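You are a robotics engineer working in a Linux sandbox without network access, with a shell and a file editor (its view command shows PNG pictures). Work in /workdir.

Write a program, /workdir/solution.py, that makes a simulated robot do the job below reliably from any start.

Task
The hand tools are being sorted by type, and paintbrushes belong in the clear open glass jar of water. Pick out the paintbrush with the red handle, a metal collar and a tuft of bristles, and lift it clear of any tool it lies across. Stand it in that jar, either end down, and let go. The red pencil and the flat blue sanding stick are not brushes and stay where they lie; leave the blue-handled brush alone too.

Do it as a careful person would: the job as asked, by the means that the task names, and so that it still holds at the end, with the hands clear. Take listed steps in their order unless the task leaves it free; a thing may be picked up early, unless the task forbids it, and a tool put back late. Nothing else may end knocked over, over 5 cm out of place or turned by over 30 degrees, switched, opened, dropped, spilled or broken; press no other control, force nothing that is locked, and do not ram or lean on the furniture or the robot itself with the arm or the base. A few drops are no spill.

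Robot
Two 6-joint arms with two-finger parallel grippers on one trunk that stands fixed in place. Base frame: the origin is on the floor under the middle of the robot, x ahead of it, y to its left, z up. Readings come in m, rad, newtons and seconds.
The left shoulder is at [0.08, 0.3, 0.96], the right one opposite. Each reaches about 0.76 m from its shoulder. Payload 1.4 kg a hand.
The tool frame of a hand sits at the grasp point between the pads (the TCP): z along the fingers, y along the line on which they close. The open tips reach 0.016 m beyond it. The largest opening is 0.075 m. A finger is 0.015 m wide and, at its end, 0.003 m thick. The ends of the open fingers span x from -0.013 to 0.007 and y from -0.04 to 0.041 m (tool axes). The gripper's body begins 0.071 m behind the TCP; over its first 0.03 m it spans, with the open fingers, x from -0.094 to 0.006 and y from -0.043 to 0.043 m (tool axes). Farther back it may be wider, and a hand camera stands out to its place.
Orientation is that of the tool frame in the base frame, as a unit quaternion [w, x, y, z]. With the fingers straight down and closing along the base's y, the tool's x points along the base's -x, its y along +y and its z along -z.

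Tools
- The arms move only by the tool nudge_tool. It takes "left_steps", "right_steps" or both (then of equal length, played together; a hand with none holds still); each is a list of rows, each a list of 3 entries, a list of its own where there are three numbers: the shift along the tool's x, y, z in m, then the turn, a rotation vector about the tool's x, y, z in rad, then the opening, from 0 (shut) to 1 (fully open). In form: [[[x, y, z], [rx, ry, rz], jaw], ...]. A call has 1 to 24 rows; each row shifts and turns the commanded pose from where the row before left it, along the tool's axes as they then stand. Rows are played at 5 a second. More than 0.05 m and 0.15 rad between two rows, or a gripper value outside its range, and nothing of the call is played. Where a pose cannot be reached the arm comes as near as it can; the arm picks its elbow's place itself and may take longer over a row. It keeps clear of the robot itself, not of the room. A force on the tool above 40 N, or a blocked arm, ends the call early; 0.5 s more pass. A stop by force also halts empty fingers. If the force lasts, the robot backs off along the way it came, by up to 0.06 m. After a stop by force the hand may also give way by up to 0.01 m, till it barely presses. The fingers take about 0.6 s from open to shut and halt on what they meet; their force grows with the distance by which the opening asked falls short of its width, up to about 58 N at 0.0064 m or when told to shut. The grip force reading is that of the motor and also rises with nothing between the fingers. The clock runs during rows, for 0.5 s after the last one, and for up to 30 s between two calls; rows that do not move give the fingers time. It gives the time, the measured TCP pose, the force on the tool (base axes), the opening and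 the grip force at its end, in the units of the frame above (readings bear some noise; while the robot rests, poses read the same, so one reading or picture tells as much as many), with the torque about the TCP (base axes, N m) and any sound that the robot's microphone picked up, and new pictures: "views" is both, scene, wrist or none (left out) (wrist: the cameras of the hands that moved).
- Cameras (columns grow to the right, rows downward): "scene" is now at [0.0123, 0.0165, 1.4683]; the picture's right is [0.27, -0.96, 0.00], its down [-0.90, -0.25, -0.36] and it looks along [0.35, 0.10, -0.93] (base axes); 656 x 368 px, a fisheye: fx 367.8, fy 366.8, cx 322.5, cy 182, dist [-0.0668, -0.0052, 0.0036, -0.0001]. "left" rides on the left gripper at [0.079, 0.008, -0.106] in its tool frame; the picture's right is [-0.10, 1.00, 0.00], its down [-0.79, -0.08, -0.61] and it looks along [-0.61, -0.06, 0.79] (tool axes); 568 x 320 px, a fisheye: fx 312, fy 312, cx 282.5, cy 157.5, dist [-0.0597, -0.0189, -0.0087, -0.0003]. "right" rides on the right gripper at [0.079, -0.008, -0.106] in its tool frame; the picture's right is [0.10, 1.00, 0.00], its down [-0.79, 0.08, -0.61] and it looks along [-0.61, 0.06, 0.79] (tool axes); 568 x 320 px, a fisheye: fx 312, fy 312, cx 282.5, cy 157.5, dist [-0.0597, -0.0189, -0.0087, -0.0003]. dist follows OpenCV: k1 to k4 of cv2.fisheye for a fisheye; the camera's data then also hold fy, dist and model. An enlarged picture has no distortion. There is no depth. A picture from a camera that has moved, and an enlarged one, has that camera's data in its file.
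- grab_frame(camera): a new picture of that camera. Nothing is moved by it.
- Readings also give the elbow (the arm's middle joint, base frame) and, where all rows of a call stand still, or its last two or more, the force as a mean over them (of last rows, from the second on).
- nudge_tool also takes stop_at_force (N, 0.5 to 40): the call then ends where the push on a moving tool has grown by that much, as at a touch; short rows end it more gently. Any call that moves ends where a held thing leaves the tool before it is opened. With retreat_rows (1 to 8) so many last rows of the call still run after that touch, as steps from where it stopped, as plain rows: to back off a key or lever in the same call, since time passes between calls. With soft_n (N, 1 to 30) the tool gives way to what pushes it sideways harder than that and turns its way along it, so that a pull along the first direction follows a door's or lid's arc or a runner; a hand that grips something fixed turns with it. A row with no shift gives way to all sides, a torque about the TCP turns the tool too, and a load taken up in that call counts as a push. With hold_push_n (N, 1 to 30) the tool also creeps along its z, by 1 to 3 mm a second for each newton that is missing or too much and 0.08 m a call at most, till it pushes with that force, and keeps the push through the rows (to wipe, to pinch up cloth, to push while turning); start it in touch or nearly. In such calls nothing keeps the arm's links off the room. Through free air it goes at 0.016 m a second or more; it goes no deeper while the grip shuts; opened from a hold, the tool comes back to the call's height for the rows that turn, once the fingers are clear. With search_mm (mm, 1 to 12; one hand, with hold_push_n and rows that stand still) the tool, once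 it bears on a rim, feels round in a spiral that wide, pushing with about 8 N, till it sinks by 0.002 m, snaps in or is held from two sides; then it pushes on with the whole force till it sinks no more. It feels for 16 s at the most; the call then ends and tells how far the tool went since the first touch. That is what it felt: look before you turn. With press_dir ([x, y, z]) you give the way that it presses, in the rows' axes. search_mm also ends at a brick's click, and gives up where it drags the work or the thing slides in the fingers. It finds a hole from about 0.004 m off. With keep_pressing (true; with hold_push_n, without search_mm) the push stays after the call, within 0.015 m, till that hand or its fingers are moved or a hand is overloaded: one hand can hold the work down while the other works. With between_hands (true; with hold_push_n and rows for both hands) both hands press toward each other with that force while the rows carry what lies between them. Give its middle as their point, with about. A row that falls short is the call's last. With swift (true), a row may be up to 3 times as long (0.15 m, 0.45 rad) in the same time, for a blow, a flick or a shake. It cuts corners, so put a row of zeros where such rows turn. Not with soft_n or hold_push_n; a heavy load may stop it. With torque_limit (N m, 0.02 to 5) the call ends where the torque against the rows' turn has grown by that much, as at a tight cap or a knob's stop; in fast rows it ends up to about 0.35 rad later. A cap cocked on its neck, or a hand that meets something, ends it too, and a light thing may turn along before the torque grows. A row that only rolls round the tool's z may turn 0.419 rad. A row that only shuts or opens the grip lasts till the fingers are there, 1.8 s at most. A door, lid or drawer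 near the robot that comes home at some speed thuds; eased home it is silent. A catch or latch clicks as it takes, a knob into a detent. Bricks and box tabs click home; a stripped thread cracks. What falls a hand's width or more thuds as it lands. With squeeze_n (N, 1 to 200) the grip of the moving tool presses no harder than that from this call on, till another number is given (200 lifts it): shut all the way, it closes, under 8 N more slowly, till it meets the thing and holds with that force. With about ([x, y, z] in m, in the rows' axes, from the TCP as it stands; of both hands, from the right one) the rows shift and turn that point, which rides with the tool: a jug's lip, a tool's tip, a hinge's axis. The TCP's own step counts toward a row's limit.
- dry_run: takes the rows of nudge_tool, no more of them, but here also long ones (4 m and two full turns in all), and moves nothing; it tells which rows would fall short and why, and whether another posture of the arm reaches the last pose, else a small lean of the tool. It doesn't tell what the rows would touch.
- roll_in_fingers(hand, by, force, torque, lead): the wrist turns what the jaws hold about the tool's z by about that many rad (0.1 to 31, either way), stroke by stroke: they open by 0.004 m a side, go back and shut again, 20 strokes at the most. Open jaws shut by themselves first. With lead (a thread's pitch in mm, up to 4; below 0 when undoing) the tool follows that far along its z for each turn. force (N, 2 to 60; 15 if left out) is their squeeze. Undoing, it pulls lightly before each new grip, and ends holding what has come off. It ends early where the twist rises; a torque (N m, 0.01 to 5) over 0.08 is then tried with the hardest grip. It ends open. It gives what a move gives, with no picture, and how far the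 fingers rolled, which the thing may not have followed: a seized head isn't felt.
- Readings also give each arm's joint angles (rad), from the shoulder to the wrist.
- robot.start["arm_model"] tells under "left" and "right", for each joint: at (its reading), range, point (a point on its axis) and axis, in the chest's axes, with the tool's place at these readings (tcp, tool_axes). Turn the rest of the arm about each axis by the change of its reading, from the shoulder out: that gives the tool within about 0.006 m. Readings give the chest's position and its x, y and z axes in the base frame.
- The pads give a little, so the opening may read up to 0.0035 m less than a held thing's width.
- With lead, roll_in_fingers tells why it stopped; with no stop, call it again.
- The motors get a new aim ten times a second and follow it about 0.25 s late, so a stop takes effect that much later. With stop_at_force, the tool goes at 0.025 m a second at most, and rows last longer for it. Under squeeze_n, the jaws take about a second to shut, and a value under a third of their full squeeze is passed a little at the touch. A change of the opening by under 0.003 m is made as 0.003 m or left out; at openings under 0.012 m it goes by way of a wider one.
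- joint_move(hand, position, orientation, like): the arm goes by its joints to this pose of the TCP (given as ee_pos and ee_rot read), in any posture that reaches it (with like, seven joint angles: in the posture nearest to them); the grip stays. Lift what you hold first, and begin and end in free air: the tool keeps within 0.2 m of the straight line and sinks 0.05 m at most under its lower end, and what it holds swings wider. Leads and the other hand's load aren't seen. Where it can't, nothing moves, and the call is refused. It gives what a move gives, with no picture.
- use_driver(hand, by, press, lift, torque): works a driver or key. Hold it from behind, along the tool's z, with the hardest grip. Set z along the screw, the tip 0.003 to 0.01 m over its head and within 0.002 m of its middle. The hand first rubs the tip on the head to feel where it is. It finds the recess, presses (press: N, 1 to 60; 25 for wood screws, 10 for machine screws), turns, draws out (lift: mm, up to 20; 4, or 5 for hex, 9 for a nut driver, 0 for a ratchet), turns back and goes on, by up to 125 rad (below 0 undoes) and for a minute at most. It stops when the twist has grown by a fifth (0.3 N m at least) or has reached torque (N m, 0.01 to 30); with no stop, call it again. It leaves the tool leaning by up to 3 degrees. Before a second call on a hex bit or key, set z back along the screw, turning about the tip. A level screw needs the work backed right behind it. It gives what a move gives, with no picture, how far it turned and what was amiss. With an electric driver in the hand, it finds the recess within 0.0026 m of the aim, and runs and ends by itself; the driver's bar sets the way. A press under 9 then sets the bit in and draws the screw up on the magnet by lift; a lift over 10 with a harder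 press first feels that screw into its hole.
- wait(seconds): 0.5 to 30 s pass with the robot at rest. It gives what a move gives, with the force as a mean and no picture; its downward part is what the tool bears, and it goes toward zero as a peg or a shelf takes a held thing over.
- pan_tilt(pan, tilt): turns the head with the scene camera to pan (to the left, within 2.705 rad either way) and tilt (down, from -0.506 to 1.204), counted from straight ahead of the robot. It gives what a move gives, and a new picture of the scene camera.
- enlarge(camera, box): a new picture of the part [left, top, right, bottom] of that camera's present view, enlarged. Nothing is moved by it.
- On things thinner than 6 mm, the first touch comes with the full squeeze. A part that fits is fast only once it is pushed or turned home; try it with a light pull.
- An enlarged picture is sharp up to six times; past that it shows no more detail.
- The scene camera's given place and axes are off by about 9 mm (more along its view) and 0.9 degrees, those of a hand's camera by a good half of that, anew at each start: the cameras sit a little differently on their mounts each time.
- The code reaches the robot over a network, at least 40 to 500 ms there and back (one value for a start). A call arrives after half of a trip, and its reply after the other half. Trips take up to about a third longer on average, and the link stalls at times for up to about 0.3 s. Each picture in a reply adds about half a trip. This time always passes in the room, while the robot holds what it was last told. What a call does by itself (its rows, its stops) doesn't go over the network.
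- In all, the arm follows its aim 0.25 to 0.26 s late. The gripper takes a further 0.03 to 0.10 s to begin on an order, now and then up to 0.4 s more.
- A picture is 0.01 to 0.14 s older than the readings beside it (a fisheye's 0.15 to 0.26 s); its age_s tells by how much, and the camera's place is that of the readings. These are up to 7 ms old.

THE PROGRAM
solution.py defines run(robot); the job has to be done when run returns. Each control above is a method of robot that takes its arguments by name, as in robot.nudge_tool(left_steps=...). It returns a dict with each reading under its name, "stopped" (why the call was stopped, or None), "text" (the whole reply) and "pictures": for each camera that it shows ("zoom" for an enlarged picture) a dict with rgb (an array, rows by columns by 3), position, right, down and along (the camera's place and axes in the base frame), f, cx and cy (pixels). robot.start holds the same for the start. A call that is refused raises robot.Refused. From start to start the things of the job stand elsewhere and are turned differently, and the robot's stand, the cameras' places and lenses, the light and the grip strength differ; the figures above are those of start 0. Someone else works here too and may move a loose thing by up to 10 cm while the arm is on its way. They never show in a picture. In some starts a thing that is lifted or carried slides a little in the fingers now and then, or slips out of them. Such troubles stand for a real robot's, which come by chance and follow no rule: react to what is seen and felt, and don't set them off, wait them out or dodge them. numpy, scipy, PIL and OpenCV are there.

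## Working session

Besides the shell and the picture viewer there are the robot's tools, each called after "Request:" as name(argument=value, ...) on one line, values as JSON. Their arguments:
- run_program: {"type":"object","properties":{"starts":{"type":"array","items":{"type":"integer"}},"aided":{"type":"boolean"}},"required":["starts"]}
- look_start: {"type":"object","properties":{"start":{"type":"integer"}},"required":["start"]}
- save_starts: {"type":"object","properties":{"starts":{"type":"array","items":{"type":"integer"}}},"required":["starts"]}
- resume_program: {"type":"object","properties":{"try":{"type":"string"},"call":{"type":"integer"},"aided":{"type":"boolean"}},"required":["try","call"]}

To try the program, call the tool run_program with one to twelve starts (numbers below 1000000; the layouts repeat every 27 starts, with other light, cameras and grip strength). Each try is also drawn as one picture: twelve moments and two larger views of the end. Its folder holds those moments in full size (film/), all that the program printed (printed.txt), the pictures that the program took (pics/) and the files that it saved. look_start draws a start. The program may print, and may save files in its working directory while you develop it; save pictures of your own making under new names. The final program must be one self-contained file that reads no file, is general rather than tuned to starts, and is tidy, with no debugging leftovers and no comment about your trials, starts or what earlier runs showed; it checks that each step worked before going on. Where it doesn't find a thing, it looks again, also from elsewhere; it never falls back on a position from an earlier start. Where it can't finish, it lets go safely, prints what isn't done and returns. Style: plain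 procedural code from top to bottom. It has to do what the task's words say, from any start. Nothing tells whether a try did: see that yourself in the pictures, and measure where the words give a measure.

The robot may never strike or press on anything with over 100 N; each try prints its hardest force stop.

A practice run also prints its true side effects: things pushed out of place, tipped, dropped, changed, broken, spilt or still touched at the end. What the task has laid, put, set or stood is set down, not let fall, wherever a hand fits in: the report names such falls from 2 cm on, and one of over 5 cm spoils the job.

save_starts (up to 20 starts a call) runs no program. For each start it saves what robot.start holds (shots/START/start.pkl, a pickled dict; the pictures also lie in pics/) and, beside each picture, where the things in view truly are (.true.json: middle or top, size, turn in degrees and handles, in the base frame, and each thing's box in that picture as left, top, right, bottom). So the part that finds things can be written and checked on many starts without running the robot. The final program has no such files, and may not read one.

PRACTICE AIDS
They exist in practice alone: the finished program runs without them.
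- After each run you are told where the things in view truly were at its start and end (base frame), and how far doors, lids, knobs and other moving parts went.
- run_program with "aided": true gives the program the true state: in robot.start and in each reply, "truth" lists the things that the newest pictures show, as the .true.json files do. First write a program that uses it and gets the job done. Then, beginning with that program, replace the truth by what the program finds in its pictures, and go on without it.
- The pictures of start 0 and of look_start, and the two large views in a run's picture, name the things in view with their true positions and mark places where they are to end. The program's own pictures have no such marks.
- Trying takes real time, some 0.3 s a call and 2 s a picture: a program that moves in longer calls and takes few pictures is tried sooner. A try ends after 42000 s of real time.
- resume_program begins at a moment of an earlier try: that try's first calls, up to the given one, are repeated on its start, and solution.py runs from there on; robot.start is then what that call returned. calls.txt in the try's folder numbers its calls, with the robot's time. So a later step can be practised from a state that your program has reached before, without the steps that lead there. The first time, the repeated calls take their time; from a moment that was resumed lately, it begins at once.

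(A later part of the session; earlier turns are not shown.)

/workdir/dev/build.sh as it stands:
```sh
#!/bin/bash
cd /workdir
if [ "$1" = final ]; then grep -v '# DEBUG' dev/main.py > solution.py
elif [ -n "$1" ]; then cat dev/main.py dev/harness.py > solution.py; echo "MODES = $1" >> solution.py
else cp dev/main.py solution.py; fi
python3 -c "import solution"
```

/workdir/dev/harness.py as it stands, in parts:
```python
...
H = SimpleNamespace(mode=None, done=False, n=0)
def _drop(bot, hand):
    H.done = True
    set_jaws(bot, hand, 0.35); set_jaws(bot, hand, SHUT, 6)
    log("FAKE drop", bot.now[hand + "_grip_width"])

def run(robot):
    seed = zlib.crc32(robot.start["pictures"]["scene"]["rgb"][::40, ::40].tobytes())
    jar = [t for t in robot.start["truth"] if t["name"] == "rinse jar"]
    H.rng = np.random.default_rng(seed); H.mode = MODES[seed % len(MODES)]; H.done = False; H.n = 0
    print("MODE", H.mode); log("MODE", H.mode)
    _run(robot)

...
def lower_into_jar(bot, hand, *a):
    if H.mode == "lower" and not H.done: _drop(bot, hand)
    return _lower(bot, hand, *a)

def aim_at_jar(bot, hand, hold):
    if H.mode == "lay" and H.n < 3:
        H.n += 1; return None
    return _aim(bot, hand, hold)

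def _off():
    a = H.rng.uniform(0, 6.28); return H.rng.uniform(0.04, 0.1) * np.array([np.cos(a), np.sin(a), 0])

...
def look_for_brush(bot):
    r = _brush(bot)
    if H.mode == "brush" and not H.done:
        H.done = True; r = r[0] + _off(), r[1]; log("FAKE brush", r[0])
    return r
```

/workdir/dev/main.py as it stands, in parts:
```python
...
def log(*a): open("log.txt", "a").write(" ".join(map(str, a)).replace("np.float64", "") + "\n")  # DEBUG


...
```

View /workdir/runs/012_start79/film.png

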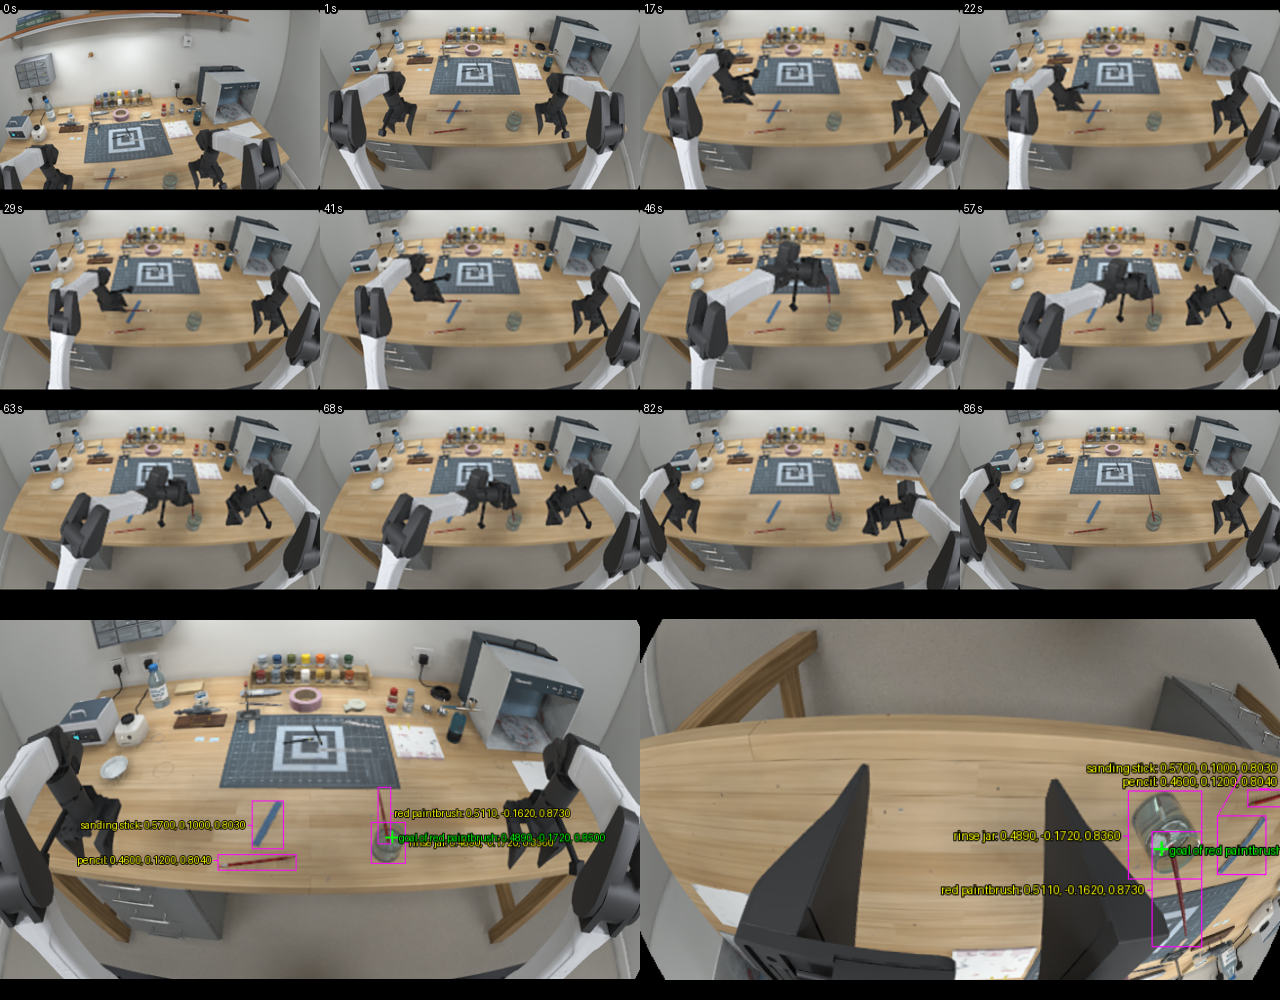

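```bash
cd /workdir; for d in runs/012_*; do echo $d $(grep -h "^  track" $d/log.txt | sed 's/.*\]\] (\([A-Za-z]*\), \([A-Za-z]*\)).*/\1/' | tr '\n' ' ') $(grep -h "shut" $d/log.txt) $(grep -h between $d/log.txt) meas $(grep -c measured $d/log.txt); done; grep -h measured runs/012_*/log.txt | cut -c1-170
```

```text
runs/012_start68 True True True True shut 0.0046 [0.5704 0.1422 0.8251] [0.0049 0. 0.008 ] between [0.0067 0.005 0.0135] meas 2
runs/012_start69 True True True True shut 0.0044 [0.6283 0.1879 0.8231] [0.0018 0. 0.008 ] between [0.0035 0.0065 0.0114] meas 2
runs/012_start70 True True True True shut 0.0043 [0.6217 0.1409 0.8163] [-0.0003 0. 0.008 ] between [ 0.0019 -0.0036 0.0134] meas 2
runs/012_start71 True True True True shut 0.0044 [0.5753 0.0842 0.8215] [-0.0008 0. 0.008 ] between [0.0047 0.0002 0.0134] meas 2
runs/012_start72 True True True True shut 0.0046 [0.6242 0.1331 0.8156] [-0.0026 0. 0.008 ] between [-0.0003 0.0029 0.0112] meas 2
runs/012_start73 True True True True shut 0.0046 [0.5682 0.1796 0.8116] [-0.0048 0. 0.008 ] between [-0.0033 -0.0006 0.0107] meas 2
runs/012_start74 True True True True shut 0.0048 [0.6227 0.1846 0.8166] [-0.0018 0. 0.008 ] between [0.0008 0.0032 0.0115] meas 2
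runs/012_start75 True True True True shut 0.0045 [0.6287 0.1382 0.8118] [-0.0057 0. 0.008 ] between [-0.0026 -0.008 0.0128] meas 2
runs/012_start76 True True True True shut 0.0046 [0.6267 0.1265 0.8069] [-0.0074 0. 0.008 ] between [-0.0053 -0.0002 0.0101] meas 2
runs/012_start77 True True True True shut 0.0044 [0.624 0.1433 0.8198] [0.0023 0. 0.008 ] between [0.0059 0.0003 0.014 ] meas 2
runs/012_start78 True True True True shut 0.0043 [0.625 0.1977 0.822 ] [0.0042 0. 0.008 ] between [0.0075 0.0017 0.0144] meas 2
runs/012_start79 True True True True shut 0.0046 [0.5854 0.1311 0.8204] [-0.0094 0. 0.008 ] between [-0.0047 0.0094 0.009 ] meas 2
  measured: end moved [ 0.0289  0.0045 -0.0288] turned 9.3 error [0.0499 0.0127 0.    ] middle-rim [0.0361 0.045  0.117 ] [-0.234 -0.395 -0.888] 
  measured: end moved [-0.0011 -0.0008 -0.0033] turned 0.8 error [-0.0018 -0.0004  0.    ] middle-rim [0.0189 0.0334 0.0924] [-0.222 -0.383 -0.897] 
  measured: end moved [-0.004  -0.0113 -0.0135] turned 10.7 error [ 0.017  -0.0041  0.    ] middle-rim [0.0129 0.0326 0.1201] [-0.265 -0.431 -0.862] 
  measured: end moved [0.0011 0.0013 0.0015] turned 2.0 error [-0.001  -0.0032  0.    ] middle-rim [0.0246 0.0375 0.0973] [-0.249 -0.404 -0.88 ] 
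  measured: end moved [0.018  0.0139 0.0024] turned 6.0 error [0.0215 0.0048 0.    ] middle-rim [0.0408 0.0458 0.1407] [-0.277 -0.301 -0.912] 
  measured: end moved [-0.004   0.0004 -0.0001] turned 0.1 error [-0.0041  0.0003  0.    ] middle-rim [0.0191 0.0257 0.0966] [-0.279 -0.297 -0.913] 
  measured: end moved [ 0.0054  0.0262 -0.0232] turned 4.9 error [0.019  0.0301 0.    ] middle-rim [0.0293 0.0611 0.1092] [-0.302 -0.332 -0.893] 
  measured: end moved [ 0.0026 -0.0001 -0.0048] turned 0.7 error [0.0054 0.001  0.    ] middle-rim [0.0302 0.0281 0.0963] [-0.304 -0.327 -0.895] 
  measured: end moved [-0.0202 -0.0034  0.0006] turned 3.1 error [-0.0154 -0.0026  0.    ] middle-rim [0.0032 0.0348 0.1335] [-0.29  -0.388 -0.875] 
  measured: end moved [-0.0028 -0.0022  0.0009] turned 0.9 error [-0.0017 -0.0021  0.    ] middle-rim [0.0248 0.0321 0.0973] [-0.302 -0.392 -0.869] 
  measured: end moved [-0.004  -0.0106  0.0099] turned 3.5 error [-0.0064 -0.0088  0.    ] middle-rim [0.0265 0.0211 0.1431] [-0.363 -0.336 -0.869] 
  measured: end moved [-0.0021 -0.0026  0.0005] turned 0.6 error [-0.0014 -0.0029  0.    ] middle-rim [0.0304 0.0245 0.0946] [-0.373 -0.332 -0.867] 
  measured: end moved [-0.0172  0.0135 -0.0043] turned 9.2 error [0.0011 0.0213 0.    ] middle-rim [0.0212 0.0422 0.1245] [-0.482 -0.317 -0.817] 
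  measured: end moved [-0.0009  0.0002 -0.001 ] turned 0.6 error [-0.0015  0.      0.    ] middle-rim [0.0327 0.021  0.0975] [-0.363 -0.25  -0.898] 
  measured: end moved [-0.0311 -0.004   0.0236] turned 1.5 error [-0.0355 -0.0141  0.    ] middle-rim [-0.0099  0.0314  0.1576] [-0.252 -0.388 -0.886] 
  measured: end moved [-0.0026 -0.0017 -0.0018] turned 0.4 error [-0.0021 -0.0014  0.    ] middle-rim [0.0205 0.0314 0.0967] [-0.246 -0.381 -0.891] 
  measured: end moved [-0.0201 -0.0012  0.0241] turned 4.1 error [-0.0224 -0.0083  0.    ] middle-rim [-0.0135  0.0412  0.1655] [-0.057 -0.509 -0.859] 
  measured: end moved [-0.0046 -0.0029 -0.0043] turned 0.7 error [-0.0051 -0.001   0.    ] middle-rim [0.0004 0.0363 0.0936] [-0.034 -0.45  -0.892] 
  measured: end moved [ 0.0067  0.0066 -0.0109] turned 6.0 error [0.0141 0.0003 0.    ] middle-rim [0.0394 0.0284 0.1269] [-0.384 -0.19  -0.904] 
  measured: end moved [-0.001  -0.      0.0009] turned 0.1 error [-0.0013 -0.0005  0.    ] middle-rim [0.0331 0.0148 0.1021] [-0.378 -0.194 -0.905] 
  measured: end moved [ 0.0165 -0.0186 -0.0165] turned 5.9 error [ 0.0258 -0.0182  0.    ] middle-rim [0.0269 0.0202 0.1201] [-0.164 -0.374 -0.913] 
  measured: end moved [-0.0021 -0.0023  0.0007] turned 0.2 error [-0.0019 -0.0024  0.    ] middle-rim [0.013  0.0315 0.0996] [-0.167 -0.375 -0.912] 
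  measured: end moved [-0.011   0.0156 -0.0161] turned 6.2 error [0.0004 0.0104 0.    ] middle-rim [0.0238 0.0403 0.1208] [-0.398 -0.185 -0.899] 
  measured: end moved [ 0.0012  0.0012 -0.0009] turned 0.3 error [0.001  0.0012 0.    ] middle-rim [0.037  0.0157 0.0984] [-0.391 -0.188 -0.901] 
```

```bash
cd /workdir/dev; python3 - <<'E'
s=open('harness.py').read()
s=s.replace("r = r[0] + _off(), r[1]; log","r = r[0] + _off(), r[1], r[2]; log")
s=s.replace('''    if H.mode == "lower" and not H.done: _drop(bot, hand)
''','''    if H.mode == "lower" and not H.done: _drop(bot, hand)
    if H.mode == "lateslide" and not H.done: _slide(a[0])
''')
s=s.replace('''    if H.mode == "lay" and H.n < 3:''','''    if H.mode == "slide" and not H.done: _slide(hold)
    if H.mode == "lay" and H.n < 3:''')
s=s.replace('''def run(robot):''','''def _slide(hold):
    H.done = True
    a, d = H.rng.uniform(-0.35, 0.35), H.rng.uniform(-0.015, 0.015)
    if H.mode == "lateslide": a /= 3
    length = np.linalg.norm(hold.tip - hold.pinch) + d
    hold.down = Rotation.from_rotvec(a * Y).apply(hold.down); hold.tip = hold.pinch + length * hold.down
    log("FAKE slide", np.degrees(a), d); print("FAKE slide", round(np.degrees(a)), round(d, 3))

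def run(robot):''')
open('harness.py','w').write(s)
E
./build.sh '["lay","jar","brush","lower"]'
```

```text
(no output)
```

Request:
run_program(starts=[80,81,82,83,84,85,86,87,88,89], aided=true)

```text
start 80: the program ran to its end; ended at 74 s after 50 calls; force stops 0; side effects: none; picture: runs/013_start80/film.png
truly, at the start (base frame, m): red paintbrush middle [0.57, 0.148, 0.809], turned -90.0 degrees; rinse jar middle [0.506, -0.183, 0.836], turned 138.0 degrees; pencil middle [0.46, 0.17, 0.804], turned -80.0 degrees; sanding stick middle [0.57, 0.15, 0.803], turned -20.0 degrees; lilac tape piece middle [0.811, -0.328, 0.807], its own corners [[0.789, -0.311, 0.813], [0.79, -0.347, 0.813], [0.835, -0.345, 0.806], [0.833, -0.309, 0.806]], 100% lying open; lilac tape piece middle [0.813, -0.28, 0.807], its own corners [[0.793, -0.26, 0.812], [0.79, -0.296, 0.813], [0.835, -0.3, 0.806], [0.837, -0.264, 0.806]], 100% lying open; lilac tape piece middle [0.812, -0.231, 0.807], its own corners [[0.79, -0.214, 0.813], [0.791, -0.25, 0.812], [0.836, -0.248, 0.806], [0.834, -0.212, 0.806]], 100% lying open
truly, at the end (base frame, m): red paintbrush middle [0.522, -0.165, 0.873], turned -127.0 degrees; rinse jar middle [0.506, -0.183, 0.836], turned 138.0 degrees; pencil middle [0.46, 0.17, 0.804], turned -80.0 degrees; sanding stick middle [0.57, 0.15, 0.803], turned -20.0 degrees
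MODE lower
The red brush stands in the jar.

start 81: the program ran to its end; ended at 102 s after 62 calls; force stops 0; side effects: none; picture: runs/013_start81/film.png
truly, at the start (base frame, m): red paintbrush middle [0.62, 0.098, 0.809], turned -90.0 degrees; rinse jar middle [0.549, -0.056, 0.836], turned 69.0 degrees; pencil middle [0.51, 0.12, 0.804], turned -80.0 degrees; sanding stick middle [0.62, 0.1, 0.803], turned -20.0 degrees
truly, at the end (base frame, m): red paintbrush middle [0.566, -0.039, 0.873], turned -138.0 degrees; rinse jar middle [0.549, -0.056, 0.836], turned 69.0 degrees; pencil middle [0.51, 0.12, 0.804], turned -80.0 degrees
MODE jar
The brush couldn't be guided into the jar; looking again.
The red brush stands in the jar.

start 82: the program ran to its end; ended at 120 s after 64 calls; force stops 0; side effects: none; picture: runs/013_start82/film.png
truly, at the start (base frame, m): red paintbrush middle [0.57, 0.098, 0.809], turned -90.0 degrees; rinse jar middle [0.47, -0.061, 0.836], turned -45.0 degrees; pencil middle [0.46, 0.12, 0.804], turned -80.0 degrees; sanding stick middle [0.57, 0.1, 0.803], turned -20.0 degrees; lilac tape piece middle [0.812, -0.281, 0.807], its own corners [[0.79, -0.264, 0.813], [0.791, -0.3, 0.812], [0.836, -0.298, 0.806], [0.834, -0.262, 0.806]], 100% lying open; lilac tape piece middle [0.813, -0.33, 0.807], its own corners [[0.793, -0.31, 0.812], [0.79, -0.346, 0.813], [0.835, -0.35, 0.806], [0.837, -0.314, 0.806]], 100% lying open; lilac tape piece middle [0.811, -0.378, 0.807], its own corners [[0.789, -0.361, 0.813], [0.79, -0.397, 0.813], [0.835, -0.395, 0.806], [0.833, -0.359, 0.806]], 100% lying open
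truly, at the end (base frame, m): red paintbrush middle [0.493, -0.054, 0.873], turned -159.0 degrees; rinse jar middle [0.47, -0.061, 0.836], turned -46.0 degrees; pencil middle [0.46, 0.12, 0.804], turned -80.0 degrees; sanding stick middle [0.569, 0.099, 0.803], turned -20.0 degrees
MODE jar
The brush couldn't be guided into the jar; looking again.
The red brush stands in the jar.

start 83: the program ran to its end; ended at 106 s after 67 calls; force stops 0; side effects: none; picture: runs/013_start83/film.png
truly, at the start (base frame, m): red paintbrush middle [0.62, 0.148, 0.809], turned -90.0 degrees; rinse jar middle [0.675, -0.086, 0.836], turned 140.0 degrees; pencil middle [0.51, 0.17, 0.804], turned -80.0 degrees; sanding stick middle [0.62, 0.15, 0.803], turned -20.0 degrees
truly, at the end (base frame, m): red paintbrush middle [0.675, -0.062, 0.873], turned -96.0 degrees; rinse jar middle [0.675, -0.086, 0.836], turned 140.0 degrees; pencil middle [0.51, 0.17, 0.804], turned -80.0 degrees; sanding stick middle [0.62, 0.15, 0.803], turned -20.0 degrees
truly, parts that move: holder arm turns from -100 (shut) to 100 (open) degrees: 0 at the start, 0 to 0 on the way, 0 at the end; tweezers leg turns from 4 (shut) to 0 (open) degrees: 4.2 at the start, 4.2 to 4.2 on the way, 4.2 at the end; airbrush power button slides from 0 (shut) to 2 (open) mm: -0 at the start, -0 to -0 on the way, -0 at the end; airbrush trigger slides from 0 (shut) to 4 (open) mm: -0 at the start, -0 to -0 on the way, -0 at the end
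MODE brush
The brush isn't where it was seen, or can't be reached there.
The red brush stands in the jar.

start 84: the program ran to its end; ended at 73 s after 51 calls; force stops 0; side effects: none; picture: runs/013_start84/film.png
truly, at the start (base frame, m): red paintbrush middle [0.62, 0.098, 0.809], turned -90.0 degrees; rinse jar middle [0.506, -0.091, 0.836], turned 151.0 degrees; pencil middle [0.51, 0.12, 0.804], turned -80.0 degrees; sanding stick middle [0.62, 0.1, 0.803], turned -20.0 degrees
truly, at the end (base frame, m): red paintbrush middle [0.527, -0.079, 0.873], turned -151.0 degrees; rinse jar middle [0.506, -0.091, 0.836], turned 151.0 degrees; pencil middle [0.51, 0.12, 0.804], turned -80.0 degrees
MODE lower
The red brush stands in the jar.

start 85: the program ran to its end; ended at 79 s after 50 calls; force stops 0; side effects: none; picture: runs/013_start85/film.png
truly, at the start (base frame, m): red paintbrush middle [0.62, 0.148, 0.809], turned -90.0 degrees; rinse jar middle [0.481, -0.055, 0.836], turned 163.0 degrees; pencil middle [0.51, 0.17, 0.804], turned -80.0 degrees; sanding stick middle [0.62, 0.15, 0.803], turned -20.0 degrees
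truly, at the end (base frame, m): red paintbrush middle [0.504, -0.062, 0.873], turned 164.0 degrees; rinse jar middle [0.481, -0.055, 0.836], turned 163.0 degrees; pencil middle [0.51, 0.17, 0.804], turned -80.0 degrees; sanding stick middle [0.62, 0.15, 0.803], turned -20.0 degrees
MODE lower
The red brush stands in the jar.

start 86: the program ran to its end; ended at 128 s after 91 calls; force stops 0; side effects: none; picture: runs/013_start86/film.png
truly, at the start (base frame, m): red paintbrush middle [0.62, 0.148, 0.809], turned -90.0 degrees; rinse jar middle [0.589, -0.162, 0.836], turned -14.0 degrees; pencil middle [0.51, 0.17, 0.804], turned -80.0 degrees; sanding stick middle [0.62, 0.15, 0.803], turned -20.0 degrees
truly, at the end (base frame, m): red paintbrush middle [0.587, -0.138, 0.873], turned -88.0 degrees; rinse jar middle [0.589, -0.162, 0.836], turned -14.0 degrees; pencil middle [0.51, 0.17, 0.804], turned -80.0 degrees; sanding stick middle [0.62, 0.15, 0.803], turned -20.0 degrees
truly, parts that move: tweezers leg turns from 4 (shut) to 0 (open) degrees: 4.2 at the start, 4.2 to 4.2 on the way, 4.2 at the end
MODE lay
The brush couldn't be guided into the jar; looking again.
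The brush couldn't be guided into the jar; looking again.
The brush couldn't be guided into the jar; looking again.
The red brush stands in the jar.

start 87: the program ran to its end; ended at 104 s after 69 calls; force stops 0; side effects: none; picture: runs/013_start87/film.png
truly, at the start (base frame, m): red paintbrush middle [0.57, 0.098, 0.809], turned -90.0 degrees; rinse jar middle [0.553, -0.217, 0.836], turned 176.0 degrees; pencil middle [0.46, 0.12, 0.804], turned -80.0 degrees; sanding stick middle [0.57, 0.1, 0.803], turned -20.0 degrees; lilac tape piece middle [0.812, -0.281, 0.807], its own corners [[0.79, -0.264, 0.813], [0.791, -0.3, 0.812], [0.836, -0.298, 0.806], [0.834, -0.262, 0.806]], 100% lying open; lilac tape piece middle [0.813, -0.33, 0.807], its own corners [[0.793, -0.31, 0.812], [0.79, -0.346, 0.813], [0.835, -0.35, 0.806], [0.837, -0.314, 0.806]], 100% lying open; lilac tape piece middle [0.811, -0.378, 0.807], its own corners [[0.789, -0.361, 0.813], [0.79, -0.397, 0.813], [0.835, -0.395, 0.806], [0.833, -0.359, 0.806]], 100% lying open
truly, at the end (base frame, m): red paintbrush middle [0.567, -0.197, 0.873], turned -125.0 degrees; rinse jar middle [0.553, -0.217, 0.836], turned 176.0 degrees; pencil middle [0.46, 0.12, 0.804], turned -80.0 degrees; sanding stick middle [0.571, 0.099, 0.803], turned -20.0 degrees
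truly, parts that move: mixer power button slides from 0 (shut) to 2 (open) mm: -0 at the start, -0 to -0 on the way, -0 at the end; holder arm turns from -100 (shut) to 100 (open) degrees: 0 at the start, 0 to 0 on the way, 0 at the end; tweezers leg turns from 4 (shut) to 0 (open) degrees: 4.2 at the start, 4.2 to 4.2 on the way, 4.2 at the end; airbrush trigger slides from 0 (shut) to 4 (open) mm: -0 at the start, -0 to -0 on the way, -0 at the end; airbrush power button slides from 0 (shut) to 2 (open) mm: -0 at the start, -0 to -0 on the way, -0 at the end
MODE brush
The brush isn't where it was seen, or can't be reached there.
The red brush stands in the jar.

start 88: the program ran to its end; ended at 82 s after 53 calls; force stops 0; side effects: none; picture: runs/013_start88/film.png
truly, at the start (base frame, m): red paintbrush middle [0.62, 0.148, 0.809], turned -90.0 degrees; rinse jar middle [0.508, 0.01, 0.836], turned -3.0 degrees; pencil middle [0.51, 0.17, 0.804], turned -80.0 degrees; sanding stick middle [0.62, 0.15, 0.803], turned -20.0 degrees
truly, at the end (base frame, m): red paintbrush middle [0.531, 0.017, 0.873], turned -162.0 degrees; rinse jar middle [0.508, 0.01, 0.836], turned -3.0 degrees; pencil middle [0.51, 0.17, 0.804], turned -80.0 degrees; sanding stick middle [0.62, 0.15, 0.803], turned -20.0 degrees
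MODE brush
The red brush stands in the jar.

start 89: the program ran to its end; ended at 92 s after 64 calls; force stops 0; side effects: none; picture: runs/013_start89/film.png
truly, at the start (base frame, m): red paintbrush middle [0.57, 0.148, 0.809], turned -90.0 degrees; rinse jar middle [0.551, -0.137, 0.836], turned -157.0 degrees; pencil middle [0.46, 0.17, 0.804], turned -80.0 degrees; sanding stick middle [0.57, 0.15, 0.803], turned -20.0 degrees; lilac tape piece middle [0.811, -0.328, 0.807], its own corners [[0.789, -0.311, 0.813], [0.79, -0.347, 0.813], [0.835, -0.345, 0.806], [0.833, -0.309, 0.806]], 100% lying open; lilac tape piece middle [0.813, -0.28, 0.807], its own corners [[0.793, -0.26, 0.812], [0.79, -0.296, 0.813], [0.835, -0.3, 0.806], [0.837, -0.264, 0.806]], 100% lying open; lilac tape piece middle [0.812, -0.231, 0.807], its own corners [[0.79, -0.214, 0.813], [0.791, -0.25, 0.812], [0.836, -0.248, 0.806], [0.834, -0.212, 0.806]], 100% lying open
truly, at the end (base frame, m): red paintbrush middle [0.559, -0.114, 0.873], turned -121.0 degrees; rinse jar middle [0.551, -0.137, 0.836], turned -157.0 degrees; pencil middle [0.46, 0.17, 0.804], turned -80.0 degrees; sanding stick middle [0.573, 0.149, 0.803], turned -20.0 degrees
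truly, parts that move: tweezers leg turns from 4 (shut) to 0 (open) degrees: 4.2 at the start, 4.2 to 4.2 on the way, 4.2 at the end; airbrush power button slides from 0 (shut) to 2 (open) mm: -0 at the start, -0 to -0 on the way, -0 at the end; airbrush trigger slides from 0 (shut) to 4 (open) mm: -0 at the start, -0 to -0 on the way, -0 at the end
MODE jar
The brush couldn't be guided into the jar; looking again.
The red brush stands in the jar.
```

```bash
cd /workdir; grep -v "move\|bar " runs/013_start82/log.txt | cut -c1-200 | sed -n 12,50p; dev/build.sh '["lift","carry","hover"]'
```

```text
  between [-0.0042 -0.0015  0.0103]
  shut 0.0047 [0.5705 0.1383 0.8131] [-0.0057  0.      0.008 ]
  rim [ 0.468 -0.058  0.87 ] 0.87
FAKE jar [ 0.4832889  -0.10100553  0.87      ]
  stand left [0.77 0.64 0.  ] [ 0.36 -0.9  -0.24] room 0.82 view 0.029 broadside 0.83 gap 0.035
  watch right [70. 20.] room 0.65 view 0.053 crossing 0.83 apart 0.171
  rim [ 0.4673 -0.061   0.87  ] 0.3
  rim [ 0.468 -0.058  0.87 ] 0.85
  stand left [0.94 0.34 0.  ] [ 0.3  -0.87 -0.39] room 0.80 view 0.030 broadside 0.86 gap 0.036
  watch right [60. 28.] room 0.76 view 0.053 crossing 0.80 apart 0.139
  rim [ 0.468 -0.058  0.87 ] 0.86
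  align 0.62 [ 0.04 -1.77  0.01 -1.11 -0.02]
  rim [ 0.4814 -0.0589  0.87  ] 0.83
  align 0.63 [-1.09 -2.09 -0.35 -0.82 -0.15]
  held_in_jar 0.64 0.59 [(0.1613), (0.0016), (0.1625), (0.1269)]
  held_in_jar 0.64 0.57 [(0.1636), (0.0037), (0.1621), (0.1274)]
  held_in_jar 0.64 0.58 [(0.1652), (0.0055), (0.1614), (0.128)]
  lowered [('red paintbrush', [0.485, -0.057, 0.885], [0.804, 0.966]), ('rinse jar', [0.47, -0.061, 0.836], [0.8, 0.872])]
  rim [ 0.468 -0.058  0.87 ] 0.82
  watch right [60. 20.] room 0.96 view 0.106 crossing 0.88 apart 0.498
  align 0.56 [ 0.1  -1.82  0.26 -0.84 -0.06]
  stands [0.0197 0.0066 0.    ] [0.55 0.23 0.8 ] [ 0.479 -0.055  0.857] [ 0.536 -0.031  0.941]
```

Request:
run_program(starts=[90,91,92,93,94,95,96,97,98,99], aided=true)

```text
start 90: the program ran to its end; ended at 132 s after 87 calls; force stops 0; side effects: none; picture: runs/014_start90/film.png
truly, at the start (base frame, m): red paintbrush middle [0.57, 0.098, 0.809], turned -90.0 degrees; rinse jar middle [0.474, -0.151, 0.836], turned -132.0 degrees; pencil middle [0.46, 0.12, 0.804], turned -80.0 degrees; sanding stick middle [0.57, 0.1, 0.803], turned -20.0 degrees; lilac tape piece middle [0.812, -0.281, 0.807], its own corners [[0.79, -0.264, 0.813], [0.791, -0.3, 0.812], [0.836, -0.298, 0.806], [0.834, -0.262, 0.806]], 100% lying open; lilac tape piece middle [0.813, -0.33, 0.807], its own corners [[0.793, -0.31, 0.812], [0.79, -0.346, 0.813], [0.835, -0.35, 0.806], [0.837, -0.314, 0.806]], 100% lying open; lilac tape piece middle [0.811, -0.378, 0.807], its own corners [[0.789, -0.361, 0.813], [0.79, -0.397, 0.813], [0.835, -0.395, 0.806], [0.833, -0.359, 0.806]], 100% lying open
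truly, at the end (base frame, m): red paintbrush middle [0.487, -0.131, 0.873], turned -125.0 degrees; rinse jar middle [0.474, -0.151, 0.836], turned -132.0 degrees; pencil middle [0.46, 0.12, 0.804], turned -80.0 degrees; sanding stick middle [0.57, 0.1, 0.803], turned -20.0 degrees
MODE lift
The red brush stands in the jar.

start 91: the program ran to its end; ended at 185 s after 107 calls; force stops 0; side effects: none; picture: runs/014_start91/film.png
truly, at the start (base frame, m): red paintbrush middle [0.62, 0.098, 0.809], turned -90.0 degrees; rinse jar middle [0.536, -0.093, 0.836], turned -90.0 degrees; pencil middle [0.51, 0.12, 0.804], turned -80.0 degrees; sanding stick middle [0.62, 0.1, 0.803], turned -20.0 degrees
truly, at the end (base frame, m): red paintbrush middle [0.558, -0.103, 0.874], turned -22.0 degrees; rinse jar middle [0.536, -0.093, 0.836], turned -90.0 degrees; pencil middle [0.51, 0.12, 0.804], turned -80.0 degrees; sanding stick middle [0.618, 0.101, 0.803], turned -19.0 degrees
MODE carry
The brush couldn't be guided into the jar; looking again.
The brush couldn't be guided into the jar; looking again.
The red brush stands in the jar.

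start 92: the program ran to its end; ended at 74 s after 45 calls; force stops 0; side effects: round brush was dropped, not set down; picture: runs/014_start92/film.png
truly, at the start (base frame, m): red paintbrush middle [0.62, 0.098, 0.809], turned -90.0 degrees; rinse jar middle [0.618, -0.084, 0.836], turned -36.0 degrees; pencil middle [0.51, 0.12, 0.804], turned -80.0 degrees; sanding stick middle [0.62, 0.1, 0.803], turned -20.0 degrees
truly, at the end (base frame, m): red paintbrush middle [0.616, -0.06, 0.873], turned -81.0 degrees; rinse jar middle [0.618, -0.084, 0.836], turned -36.0 degrees; pencil middle [0.51, 0.12, 0.804], turned -80.0 degrees
truly, parts that move: tweezers leg turns from 4 (shut) to 0 (open) degrees: 4.2 at the start, 4.2 to 4.2 on the way, 4.2 at the end
MODE hover
The red brush stands in the jar.

start 93: the program ran to its end; ended at 165 s after 136 calls; force stops 0; side effects: none; picture: runs/014_start93/film.png
truly, at the start (base frame, m): red paintbrush middle [0.57, 0.098, 0.809], turned -90.0 degrees; rinse jar middle [0.466, -0.135, 0.836], turned 166.0 degrees; pencil middle [0.46, 0.12, 0.804], turned -80.0 degrees; sanding stick middle [0.57, 0.1, 0.803], turned -20.0 degrees; lilac tape piece middle [0.812, -0.281, 0.807], its own corners [[0.79, -0.264, 0.813], [0.791, -0.3, 0.812], [0.836, -0.298, 0.806], [0.834, -0.262, 0.806]], 100% lying open; lilac tape piece middle [0.813, -0.33, 0.807], its own corners [[0.793, -0.31, 0.812], [0.79, -0.346, 0.813], [0.835, -0.35, 0.806], [0.837, -0.314, 0.806]], 100% lying open; lilac tape piece middle [0.811, -0.378, 0.807], its own corners [[0.789, -0.361, 0.813], [0.79, -0.397, 0.813], [0.835, -0.395, 0.806], [0.833, -0.359, 0.806]], 100% lying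 open
truly, at the end (base frame, m): red paintbrush middle [0.448, -0.118, 0.874], turned 134.0 degrees; rinse jar middle [0.466, -0.135, 0.836], turned 166.0 degrees; pencil middle [0.46, 0.12, 0.804], turned -80.0 degrees; sanding stick middle [0.57, 0.1, 0.803], turned -20.0 degrees
MODE carry
Not done: the brush wasn't found within reach.

start 94: the program ran to its end; ended at 132 s after 87 calls; force stops 0; side effects: none; picture: runs/014_start94/film.png
truly, at the start (base frame, m): red paintbrush middle [0.62, 0.098, 0.809], turned -90.0 degrees; rinse jar middle [0.685, -0.021, 0.836], turned -43.0 degrees; pencil middle [0.51, 0.12, 0.804], turned -80.0 degrees; sanding stick middle [0.62, 0.1, 0.803], turned -20.0 degrees
truly, at the end (base frame, m): red paintbrush middle [0.676, 0.002, 0.873], turned -75.0 degrees; rinse jar middle [0.685, -0.021, 0.836], turned -43.0 degrees; pencil middle [0.51, 0.12, 0.804], turned -80.0 degrees
truly, parts that move: holder arm turns from -100 (shut) to 100 (open) degrees: 0 at the start, 0 to 0 on the way, 0 at the end; tweezers leg turns from 4 (shut) to 0 (open) degrees: 4.2 at the start, 4.2 to 4.2 on the way, 4.2 at the end
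MODE lift
The red brush stands in the jar.

start 95: the program ran to its end; ended at 448 s after 286 calls; force stops 2, the hardest at 40 N; side effects: none; picture: runs/014_start95/film.png
truly, at the start (base frame, m): red paintbrush middle [0.57, 0.098, 0.809], turned -90.0 degrees; rinse jar middle [0.594, -0.176, 0.836], turned -103.0 degrees; pencil middle [0.46, 0.12, 0.804], turned -80.0 degrees; sanding stick middle [0.57, 0.1, 0.803], turned -20.0 degrees; lilac tape piece middle [0.812, -0.281, 0.807], its own corners [[0.79, -0.264, 0.813], [0.791, -0.3, 0.812], [0.836, -0.298, 0.806], [0.834, -0.262, 0.806]], 100% lying open; lilac tape piece middle [0.813, -0.33, 0.807], its own corners [[0.793, -0.31, 0.812], [0.79, -0.346, 0.813], [0.835, -0.35, 0.806], [0.837, -0.314, 0.806]], 100% lying open; lilac tape piece middle [0.811, -0.378, 0.807], its own corners [[0.789, -0.361, 0.813], [0.79, -0.397, 0.813], [0.835, -0.395, 0.806], [0.833, -0.359, 0.806]], 100% lying open
truly, at the end (base frame, m): red paintbrush middle [0.503, -0.063, 0.803], turned 90.0 degrees; rinse jar middle [0.592, -0.189, 0.836], turned -79.0 degrees; pencil middle [0.46, 0.12, 0.804], turned -80.0 degrees; sanding stick middle [0.57, 0.1, 0.803], turned -20.0 degrees
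truly, parts that move: holder arm turns from -100 (shut) to 100 (open) degrees: 0 at the start, 0 to 0 on the way, 0 at the end; tweezers leg turns from 4 (shut) to 0 (open) degrees: 4.2 at the start, 4.2 to 4.2 on the way, 4.2 at the end; airbrush power button slides from 0 (shut) to 2 (open) mm: -0 at the start, -0 to -0 on the way, -0 at the end; airbrush trigger slides from 0 (shut) to 4 (open) mm: -0 at the start, -0 to -0 on the way, -0 at the end
MODE hover
The fingers didn't lift the brush.
The brush isn't where it was seen, or can't be reached there.
The right hand was stopped: stopped in row 12 (right hand): the force on the tool passed its limit at 40 N (the readings are from after the stop); the commanded pose is now the measured one
The right hand was stopped: stopped in row 4 (right hand): the force on the tool passed its limit at 40 N (the readings are from after the stop); the commanded pose is now the measured one
The fingers didn't lift the brush.
The brush couldn't be guided into the jar; looking again.
The brush couldn't be guided into the jar; looking again.
The brush couldn't be guided into the jar; looking again.
The brush couldn't be guided into the jar; looking again.
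The brush couldn't be guided into the jar; looking again.
The brush couldn't be guided into the jar; looking again.
The brush couldn't be guided into the jar; looking again.
The brush couldn't be guided into the jar; looking again.
The brush couldn't be guided into the jar; looking again.
Not done: the brush could not be stood in the jar.

start 96: the program ran to its end; ended at 127 s after 84 calls; force stops 0; side effects: none; picture: runs/014_start96/film.png
truly, at the start (base frame, m): red paintbrush middle [0.62, 0.148, 0.809], turned -90.0 degrees; rinse jar middle [0.628, -0.044, 0.836], turned 12.0 degrees; pencil middle [0.51, 0.17, 0.804], turned -80.0 degrees; sanding stick middle [0.62, 0.15, 0.803], turned -20.0 degrees
truly, at the end (base frame, m): red paintbrush middle [0.648, -0.03, 0.874], turned 36.0 degrees; rinse jar middle [0.628, -0.044, 0.836], turned 12.0 degrees; pencil middle [0.51, 0.17, 0.804], turned -80.0 degrees; sanding stick middle [0.623, 0.149, 0.803], turned -20.0 degrees
truly, parts that move: tweezers leg turns from 4 (shut) to 0 (open) degrees: 4.2 at the start, 4.2 to 4.2 on the way, 4.2 at the end
MODE carry
The red brush stands in the jar.

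start 97: the program ran to its end; ended at 75 s after 46 calls; force stops 0; side effects: none; picture: runs/014_start97/film.png
truly, at the start (base frame, m): red paintbrush middle [0.62, 0.098, 0.809], turned -90.0 degrees; rinse jar middle [0.521, -0.148, 0.836], turned 0.0 degrees; pencil middle [0.51, 0.12, 0.804], turned -80.0 degrees; sanding stick middle [0.62, 0.1, 0.803], turned -20.0 degrees
truly, at the end (base frame, m): red paintbrush middle [0.537, -0.129, 0.873], turned -139.0 degrees; rinse jar middle [0.521, -0.148, 0.836], turned -1.0 degrees; pencil middle [0.51, 0.12, 0.804], turned -80.0 degrees
MODE hover
The red brush stands in the jar.

start 98: the program ran to its end; ended at 130 s after 87 calls; force stops 0; side effects: none; picture: runs/014_start98/film.png
truly, at the start (base frame, m): red paintbrush middle [0.57, 0.048, 0.809], turned -90.0 degrees; rinse jar middle [0.525, -0.174, 0.836], turned 27.0 degrees; pencil middle [0.46, 0.07, 0.804], turned -80.0 degrees; sanding stick middle [0.57, 0.05, 0.803], turned -20.0 degrees; lilac tape piece middle [0.812, -0.331, 0.807], its own corners [[0.79, -0.314, 0.813], [0.791, -0.35, 0.812], [0.836, -0.348, 0.806], [0.834, -0.312, 0.806]], 100% lying open; lilac tape piece middle [0.813, -0.38, 0.807], its own corners [[0.793, -0.36, 0.812], [0.79, -0.396, 0.813], [0.835, -0.4, 0.806], [0.837, -0.364, 0.806]], 100% lying open; lilac tape piece middle [0.811, -0.428, 0.807], its own corners [[0.789, -0.411, 0.813], [0.79, -0.447, 0.813], [0.835, -0.445, 0.806], [0.833, -0.409, 0.806]], 100% lying open; white dish middle [0.755, 0.55, 0.812], turned -90.0 degrees
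truly, at the end (base frame, m): red paintbrush middle [0.539, -0.154, 0.873], turned -126.0 degrees; rinse jar middle [0.525, -0.174, 0.836], turned 27.0 degrees; pencil middle [0.46, 0.07, 0.804], turned -80.0 degrees
truly, parts that move: tweezers leg turns from 4 (shut) to 0 (open) degrees: 4.2 at the start, 4.2 to 4.2 on the way, 4.2 at the end
MODE lift
The red brush stands in the jar.

start 99: the program ran to its end; ended at 144 s after 108 calls; force stops 0; side effects: pencil was pushed out of place; sanding stick was pushed out of place; picture: runs/014_start99/film.png
truly, at the start (base frame, m): red paintbrush middle [0.62, 0.098, 0.809], turned -90.0 degrees; rinse jar middle [0.586, -0.053, 0.836], turned 107.0 degrees; pencil middle [0.51, 0.12, 0.804], turned -80.0 degrees; sanding stick middle [0.62, 0.1, 0.803], turned -20.0 degrees
truly, at the end (base frame, m): red paintbrush middle [0.61, -0.051, 0.873], turned -177.0 degrees; rinse jar middle [0.586, -0.053, 0.836], turned 107.0 degrees; sanding stick middle [0.553, 0.194, 0.803], turned 54.0 degrees; pencil middle [0.543, 0.124, 0.804], turned -127.0 degrees
truly, parts that move: tweezers leg turns from 4 (shut) to 0 (open) degrees: 4.2 at the start, 4.2 to 4.2 on the way, 4.2 at the end; holder arm turns from -100 (shut) to 100 (open) degrees: 0 at the start, 0 to 0 on the way, 0 at the end; mixer power button slides from 0 (shut) to 2 (open) mm: -0 at the start, -0 to -0 on the way, -0 at the end; top drawer unit drawer slides from 0 (shut) to 455 (open) mm: 0 at the start, 0 to 0 on the way, 0 at the end
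MODE carry
The fingers didn't lift the brush.
The red brush stands in the jar.
```

```bash
cd /workdir; grep -v "bar \|  stand \|tips" runs/014_start99/log.txt | cut -c1-220 | sed -n 14,75p
```

```text
  track [[0.6205, 0.1785, 0.8078], [0.6146, 0.0666, 0.8078]] (True, False) ((6.0), (11.0), 0.0) [ 0.0004 -0.001   0.    ]
  between [ 0.0027 -0.0003  0.0132]
  shut 0.0044 [0.6226 0.1358 0.8164] [-0.001  0.     0.008]
  rim [ 0.595 -0.051  0.87 ] 0.88
  watch right [70. 20.] room 0.57 view 0.057 crossing 0.74 apart 0.176
FAKE drop 0.0
  rim [ 0.595 -0.051  0.87 ] 0.87
grip {'hand': 'left', 'tuft_down': False, 'flip': -1, 'pitch': (-0.4363323129985824), 'length': 0.12, 'sure': True, 'cost': (2.811529867054922)} 2.225293561485124
  move left 61.7 [0.6129 0.0775 0.8802] [ 0.0019  0.0005 -0.0098] 0.0109
  track [[0.7648, 0.1389, 0.807], [0.6586, 0.0583, 0.807]] (True, True) ((5.0), (12.0), 0.24) [-0.012  -0.0006  0.    ]
  move left 63.0 [0.6283 0.0698 0.8722] [ 0.0013 -0.0008  0.0108] 0.0138
  track [[0.764, 0.1378, 0.807], [0.6584, 0.0574, 0.807]] (True, True) ((5.0), (11.0), 0.22) [-0.0003 -0.0008  0.    ]
  move left 64.1 [0.6406 0.0674 0.842 ] [-0.001  -0.0003  0.0006] 0.0017
  track [[0.7721, 0.1412, 0.807], [0.6632, 0.0585, 0.807]] (True, True) ((5.0), (11.0), 0.19) [0.0048 0.001  0.    ]
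  move left 65.2 [0.6506 0.0657 0.8349] [ 0.     -0.0024 -0.0009] 0.0034
  touch [0.6725 0.0618 0.8251] [ 0.0219 -0.0039 -0.0098] [-8.3, 3.0, 2.9]
  touch [0.6806 0.0581 0.8245] [ 0.0081 -0.0037 -0.0006] [7.0, -2.4, 1.9]
  track [[0.7528, 0.1292, 0.8135], [0.6619, 0.0381, 0.8135]] (True, True) ((6.0), (9.0), 0.27) [-0.0013 -0.0203  0.    ]
  between [0.0193 0.0026 0.0029]
  shut 0.0 [0.6846 0.0573 0.8158] [0.0178 0.     0.008 ]
  move left 81.3 [0.3386 0.4207 0.9703] [-0.0014  0.0007  0.0003] 0.0021
  rim [ 0.595 -0.051  0.87 ] 0.87
grip {'hand': 'left', 'tuft_down': True, 'flip': 1, 'pitch': (-0.4363323129985824), 'length': 0.145, 'sure': True, 'cost': (0.6187518027873175)} 0.3692188775878845
  move left 89.7 [0.6173 0.2882 0.8941] [ 0.0028 -0.0001 -0.007 ] 0.0078
  track [[0.6649, 0.3263, 0.807], [0.6103, 0.2581, 0.807]] (True, False) ((7.0), (11.0), 0.0) [-0.0157 -0.006   0.    ]
  move left 90.8 [0.6202 0.2885 0.876 ] [ 0.0014 -0.0007  0.0087] 0.0109
  track [[0.6628, 0.3251, 0.807], [0.6039, 0.252, 0.807]] (True, False) ((7.0), (11.0), 0.0) [-0.0021 -0.0011  0.    ]
  move left 92.0 [0.6252 0.2925 0.8449] [-0.0017 -0.0009 -0.0002] 0.0027
  track [[0.662, 0.3255, 0.807], [0.5961, 0.243, 0.807]] (True, False) ((6.0), (11.0), 0.0) [-0.0008  0.0003  0.    ]
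  move left 92.9 [0.6276 0.2953 0.8358] [-0.0015  0.0001 -0.0031] 0.0042
  touch [0.638  0.3007 0.8193] [ 0.0104  0.0054 -0.0165] [-10.0, -1.0, 3.7]
  touch [0.6382 0.3007 0.819 ] [ 0.0002  0.     -0.0003] [-11.5, -0.5, 5.5]
  track [[0.6609, 0.3234, 0.808], [0.596, 0.2422, 0.808]] (True, False) ((6.0), (11.0), 0.0) [-0.0011 -0.0021  0.    ]
  between [ 0.0021 -0.0013  0.0116]
  shut 0.0034 [0.6489 0.3038 0.816 ] [0.0087 0.     0.008 ]
  rim [ 0.595 -0.051  0.87 ] 0.88
  watch right [60. 20.] room 0.85 view 0.068 crossing 0.85 apart 0.135
  rim [ 0.594 -0.051  0.87 ] 0.88
  align 0.54 [ 0.01  0.47 -0.5   1.16 -0.13]
  measured: end moved [ 0.0084 -0.0028  0.0148] turned 2.3 error [ 0.004  -0.0006  0.    ] middle-rim [ 0.0504 -0.002   0.1644] [-0.467 -0.034 -0.883] [array([ 0.049, -0.001,  0.162])]
  move left 115.0 [ 0.6467 -0.0376  1.0186] [0.0007 0.0002 0.0067] 0.0076
  move left 115.8 [ 0.646  -0.0383  1.0123] [ 0.     -0.0005  0.0004] 0.001
  rim [ 0.59   -0.0504  0.87  ] 0.84
  align 0.53 [ 0.37  0.53 -0.36  1.18 -0.11]
  measured: end moved [-0.0033 -0.0008 -0.0004] turned 2.3 error [ 0.0009 -0.0015  0.    ] middle-rim [0.0389 0.0013 0.0959] [-0.5   -0.025 -0.865] [array([0.038, 0.003, 0.094])]
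  move left 118.2 [ 0.6423 -0.0371  0.9711] [-0.0003  0.0007 -0.0006] 0.0013
  held_in_jar 0.54 0.5 [(0.162), (0.0024)]
  move left 120.0 [ 0.6334 -0.0375  0.936 ] [-0.0002  0.0008  0.0003] 0.0015
  held_in_jar 0.54 0.47 [(0.1683), (0.0086)]
  move left 121.1 [ 0.6334 -0.0374  0.9276] [-0.0002  0.0009 -0.0001] 0.0015
  held_in_jar 0.54 0.47 [(0.172), (0.0122)]
  lowered [('red paintbrush', [0.613, -0.048, 0.88], [0.802, 0.958]), ('rinse jar', [0.586, -0.053, 0.836], [0.8, 0.872])]
  rim [ 0.595 -0.051  0.87 ] 0.85
  watch right [50. 20.] room 1.04 view 0.099 crossing 0.84 apart 0.498
  align 0.54 [-0.23  0.63 -0.04  1.35 -0.5 ]
  stands [0.0224 0.0016 0.    ] [0.66 0.03 0.75] [ 0.605 -0.05   0.856] [ 0.677 -0.047  0.938]
```

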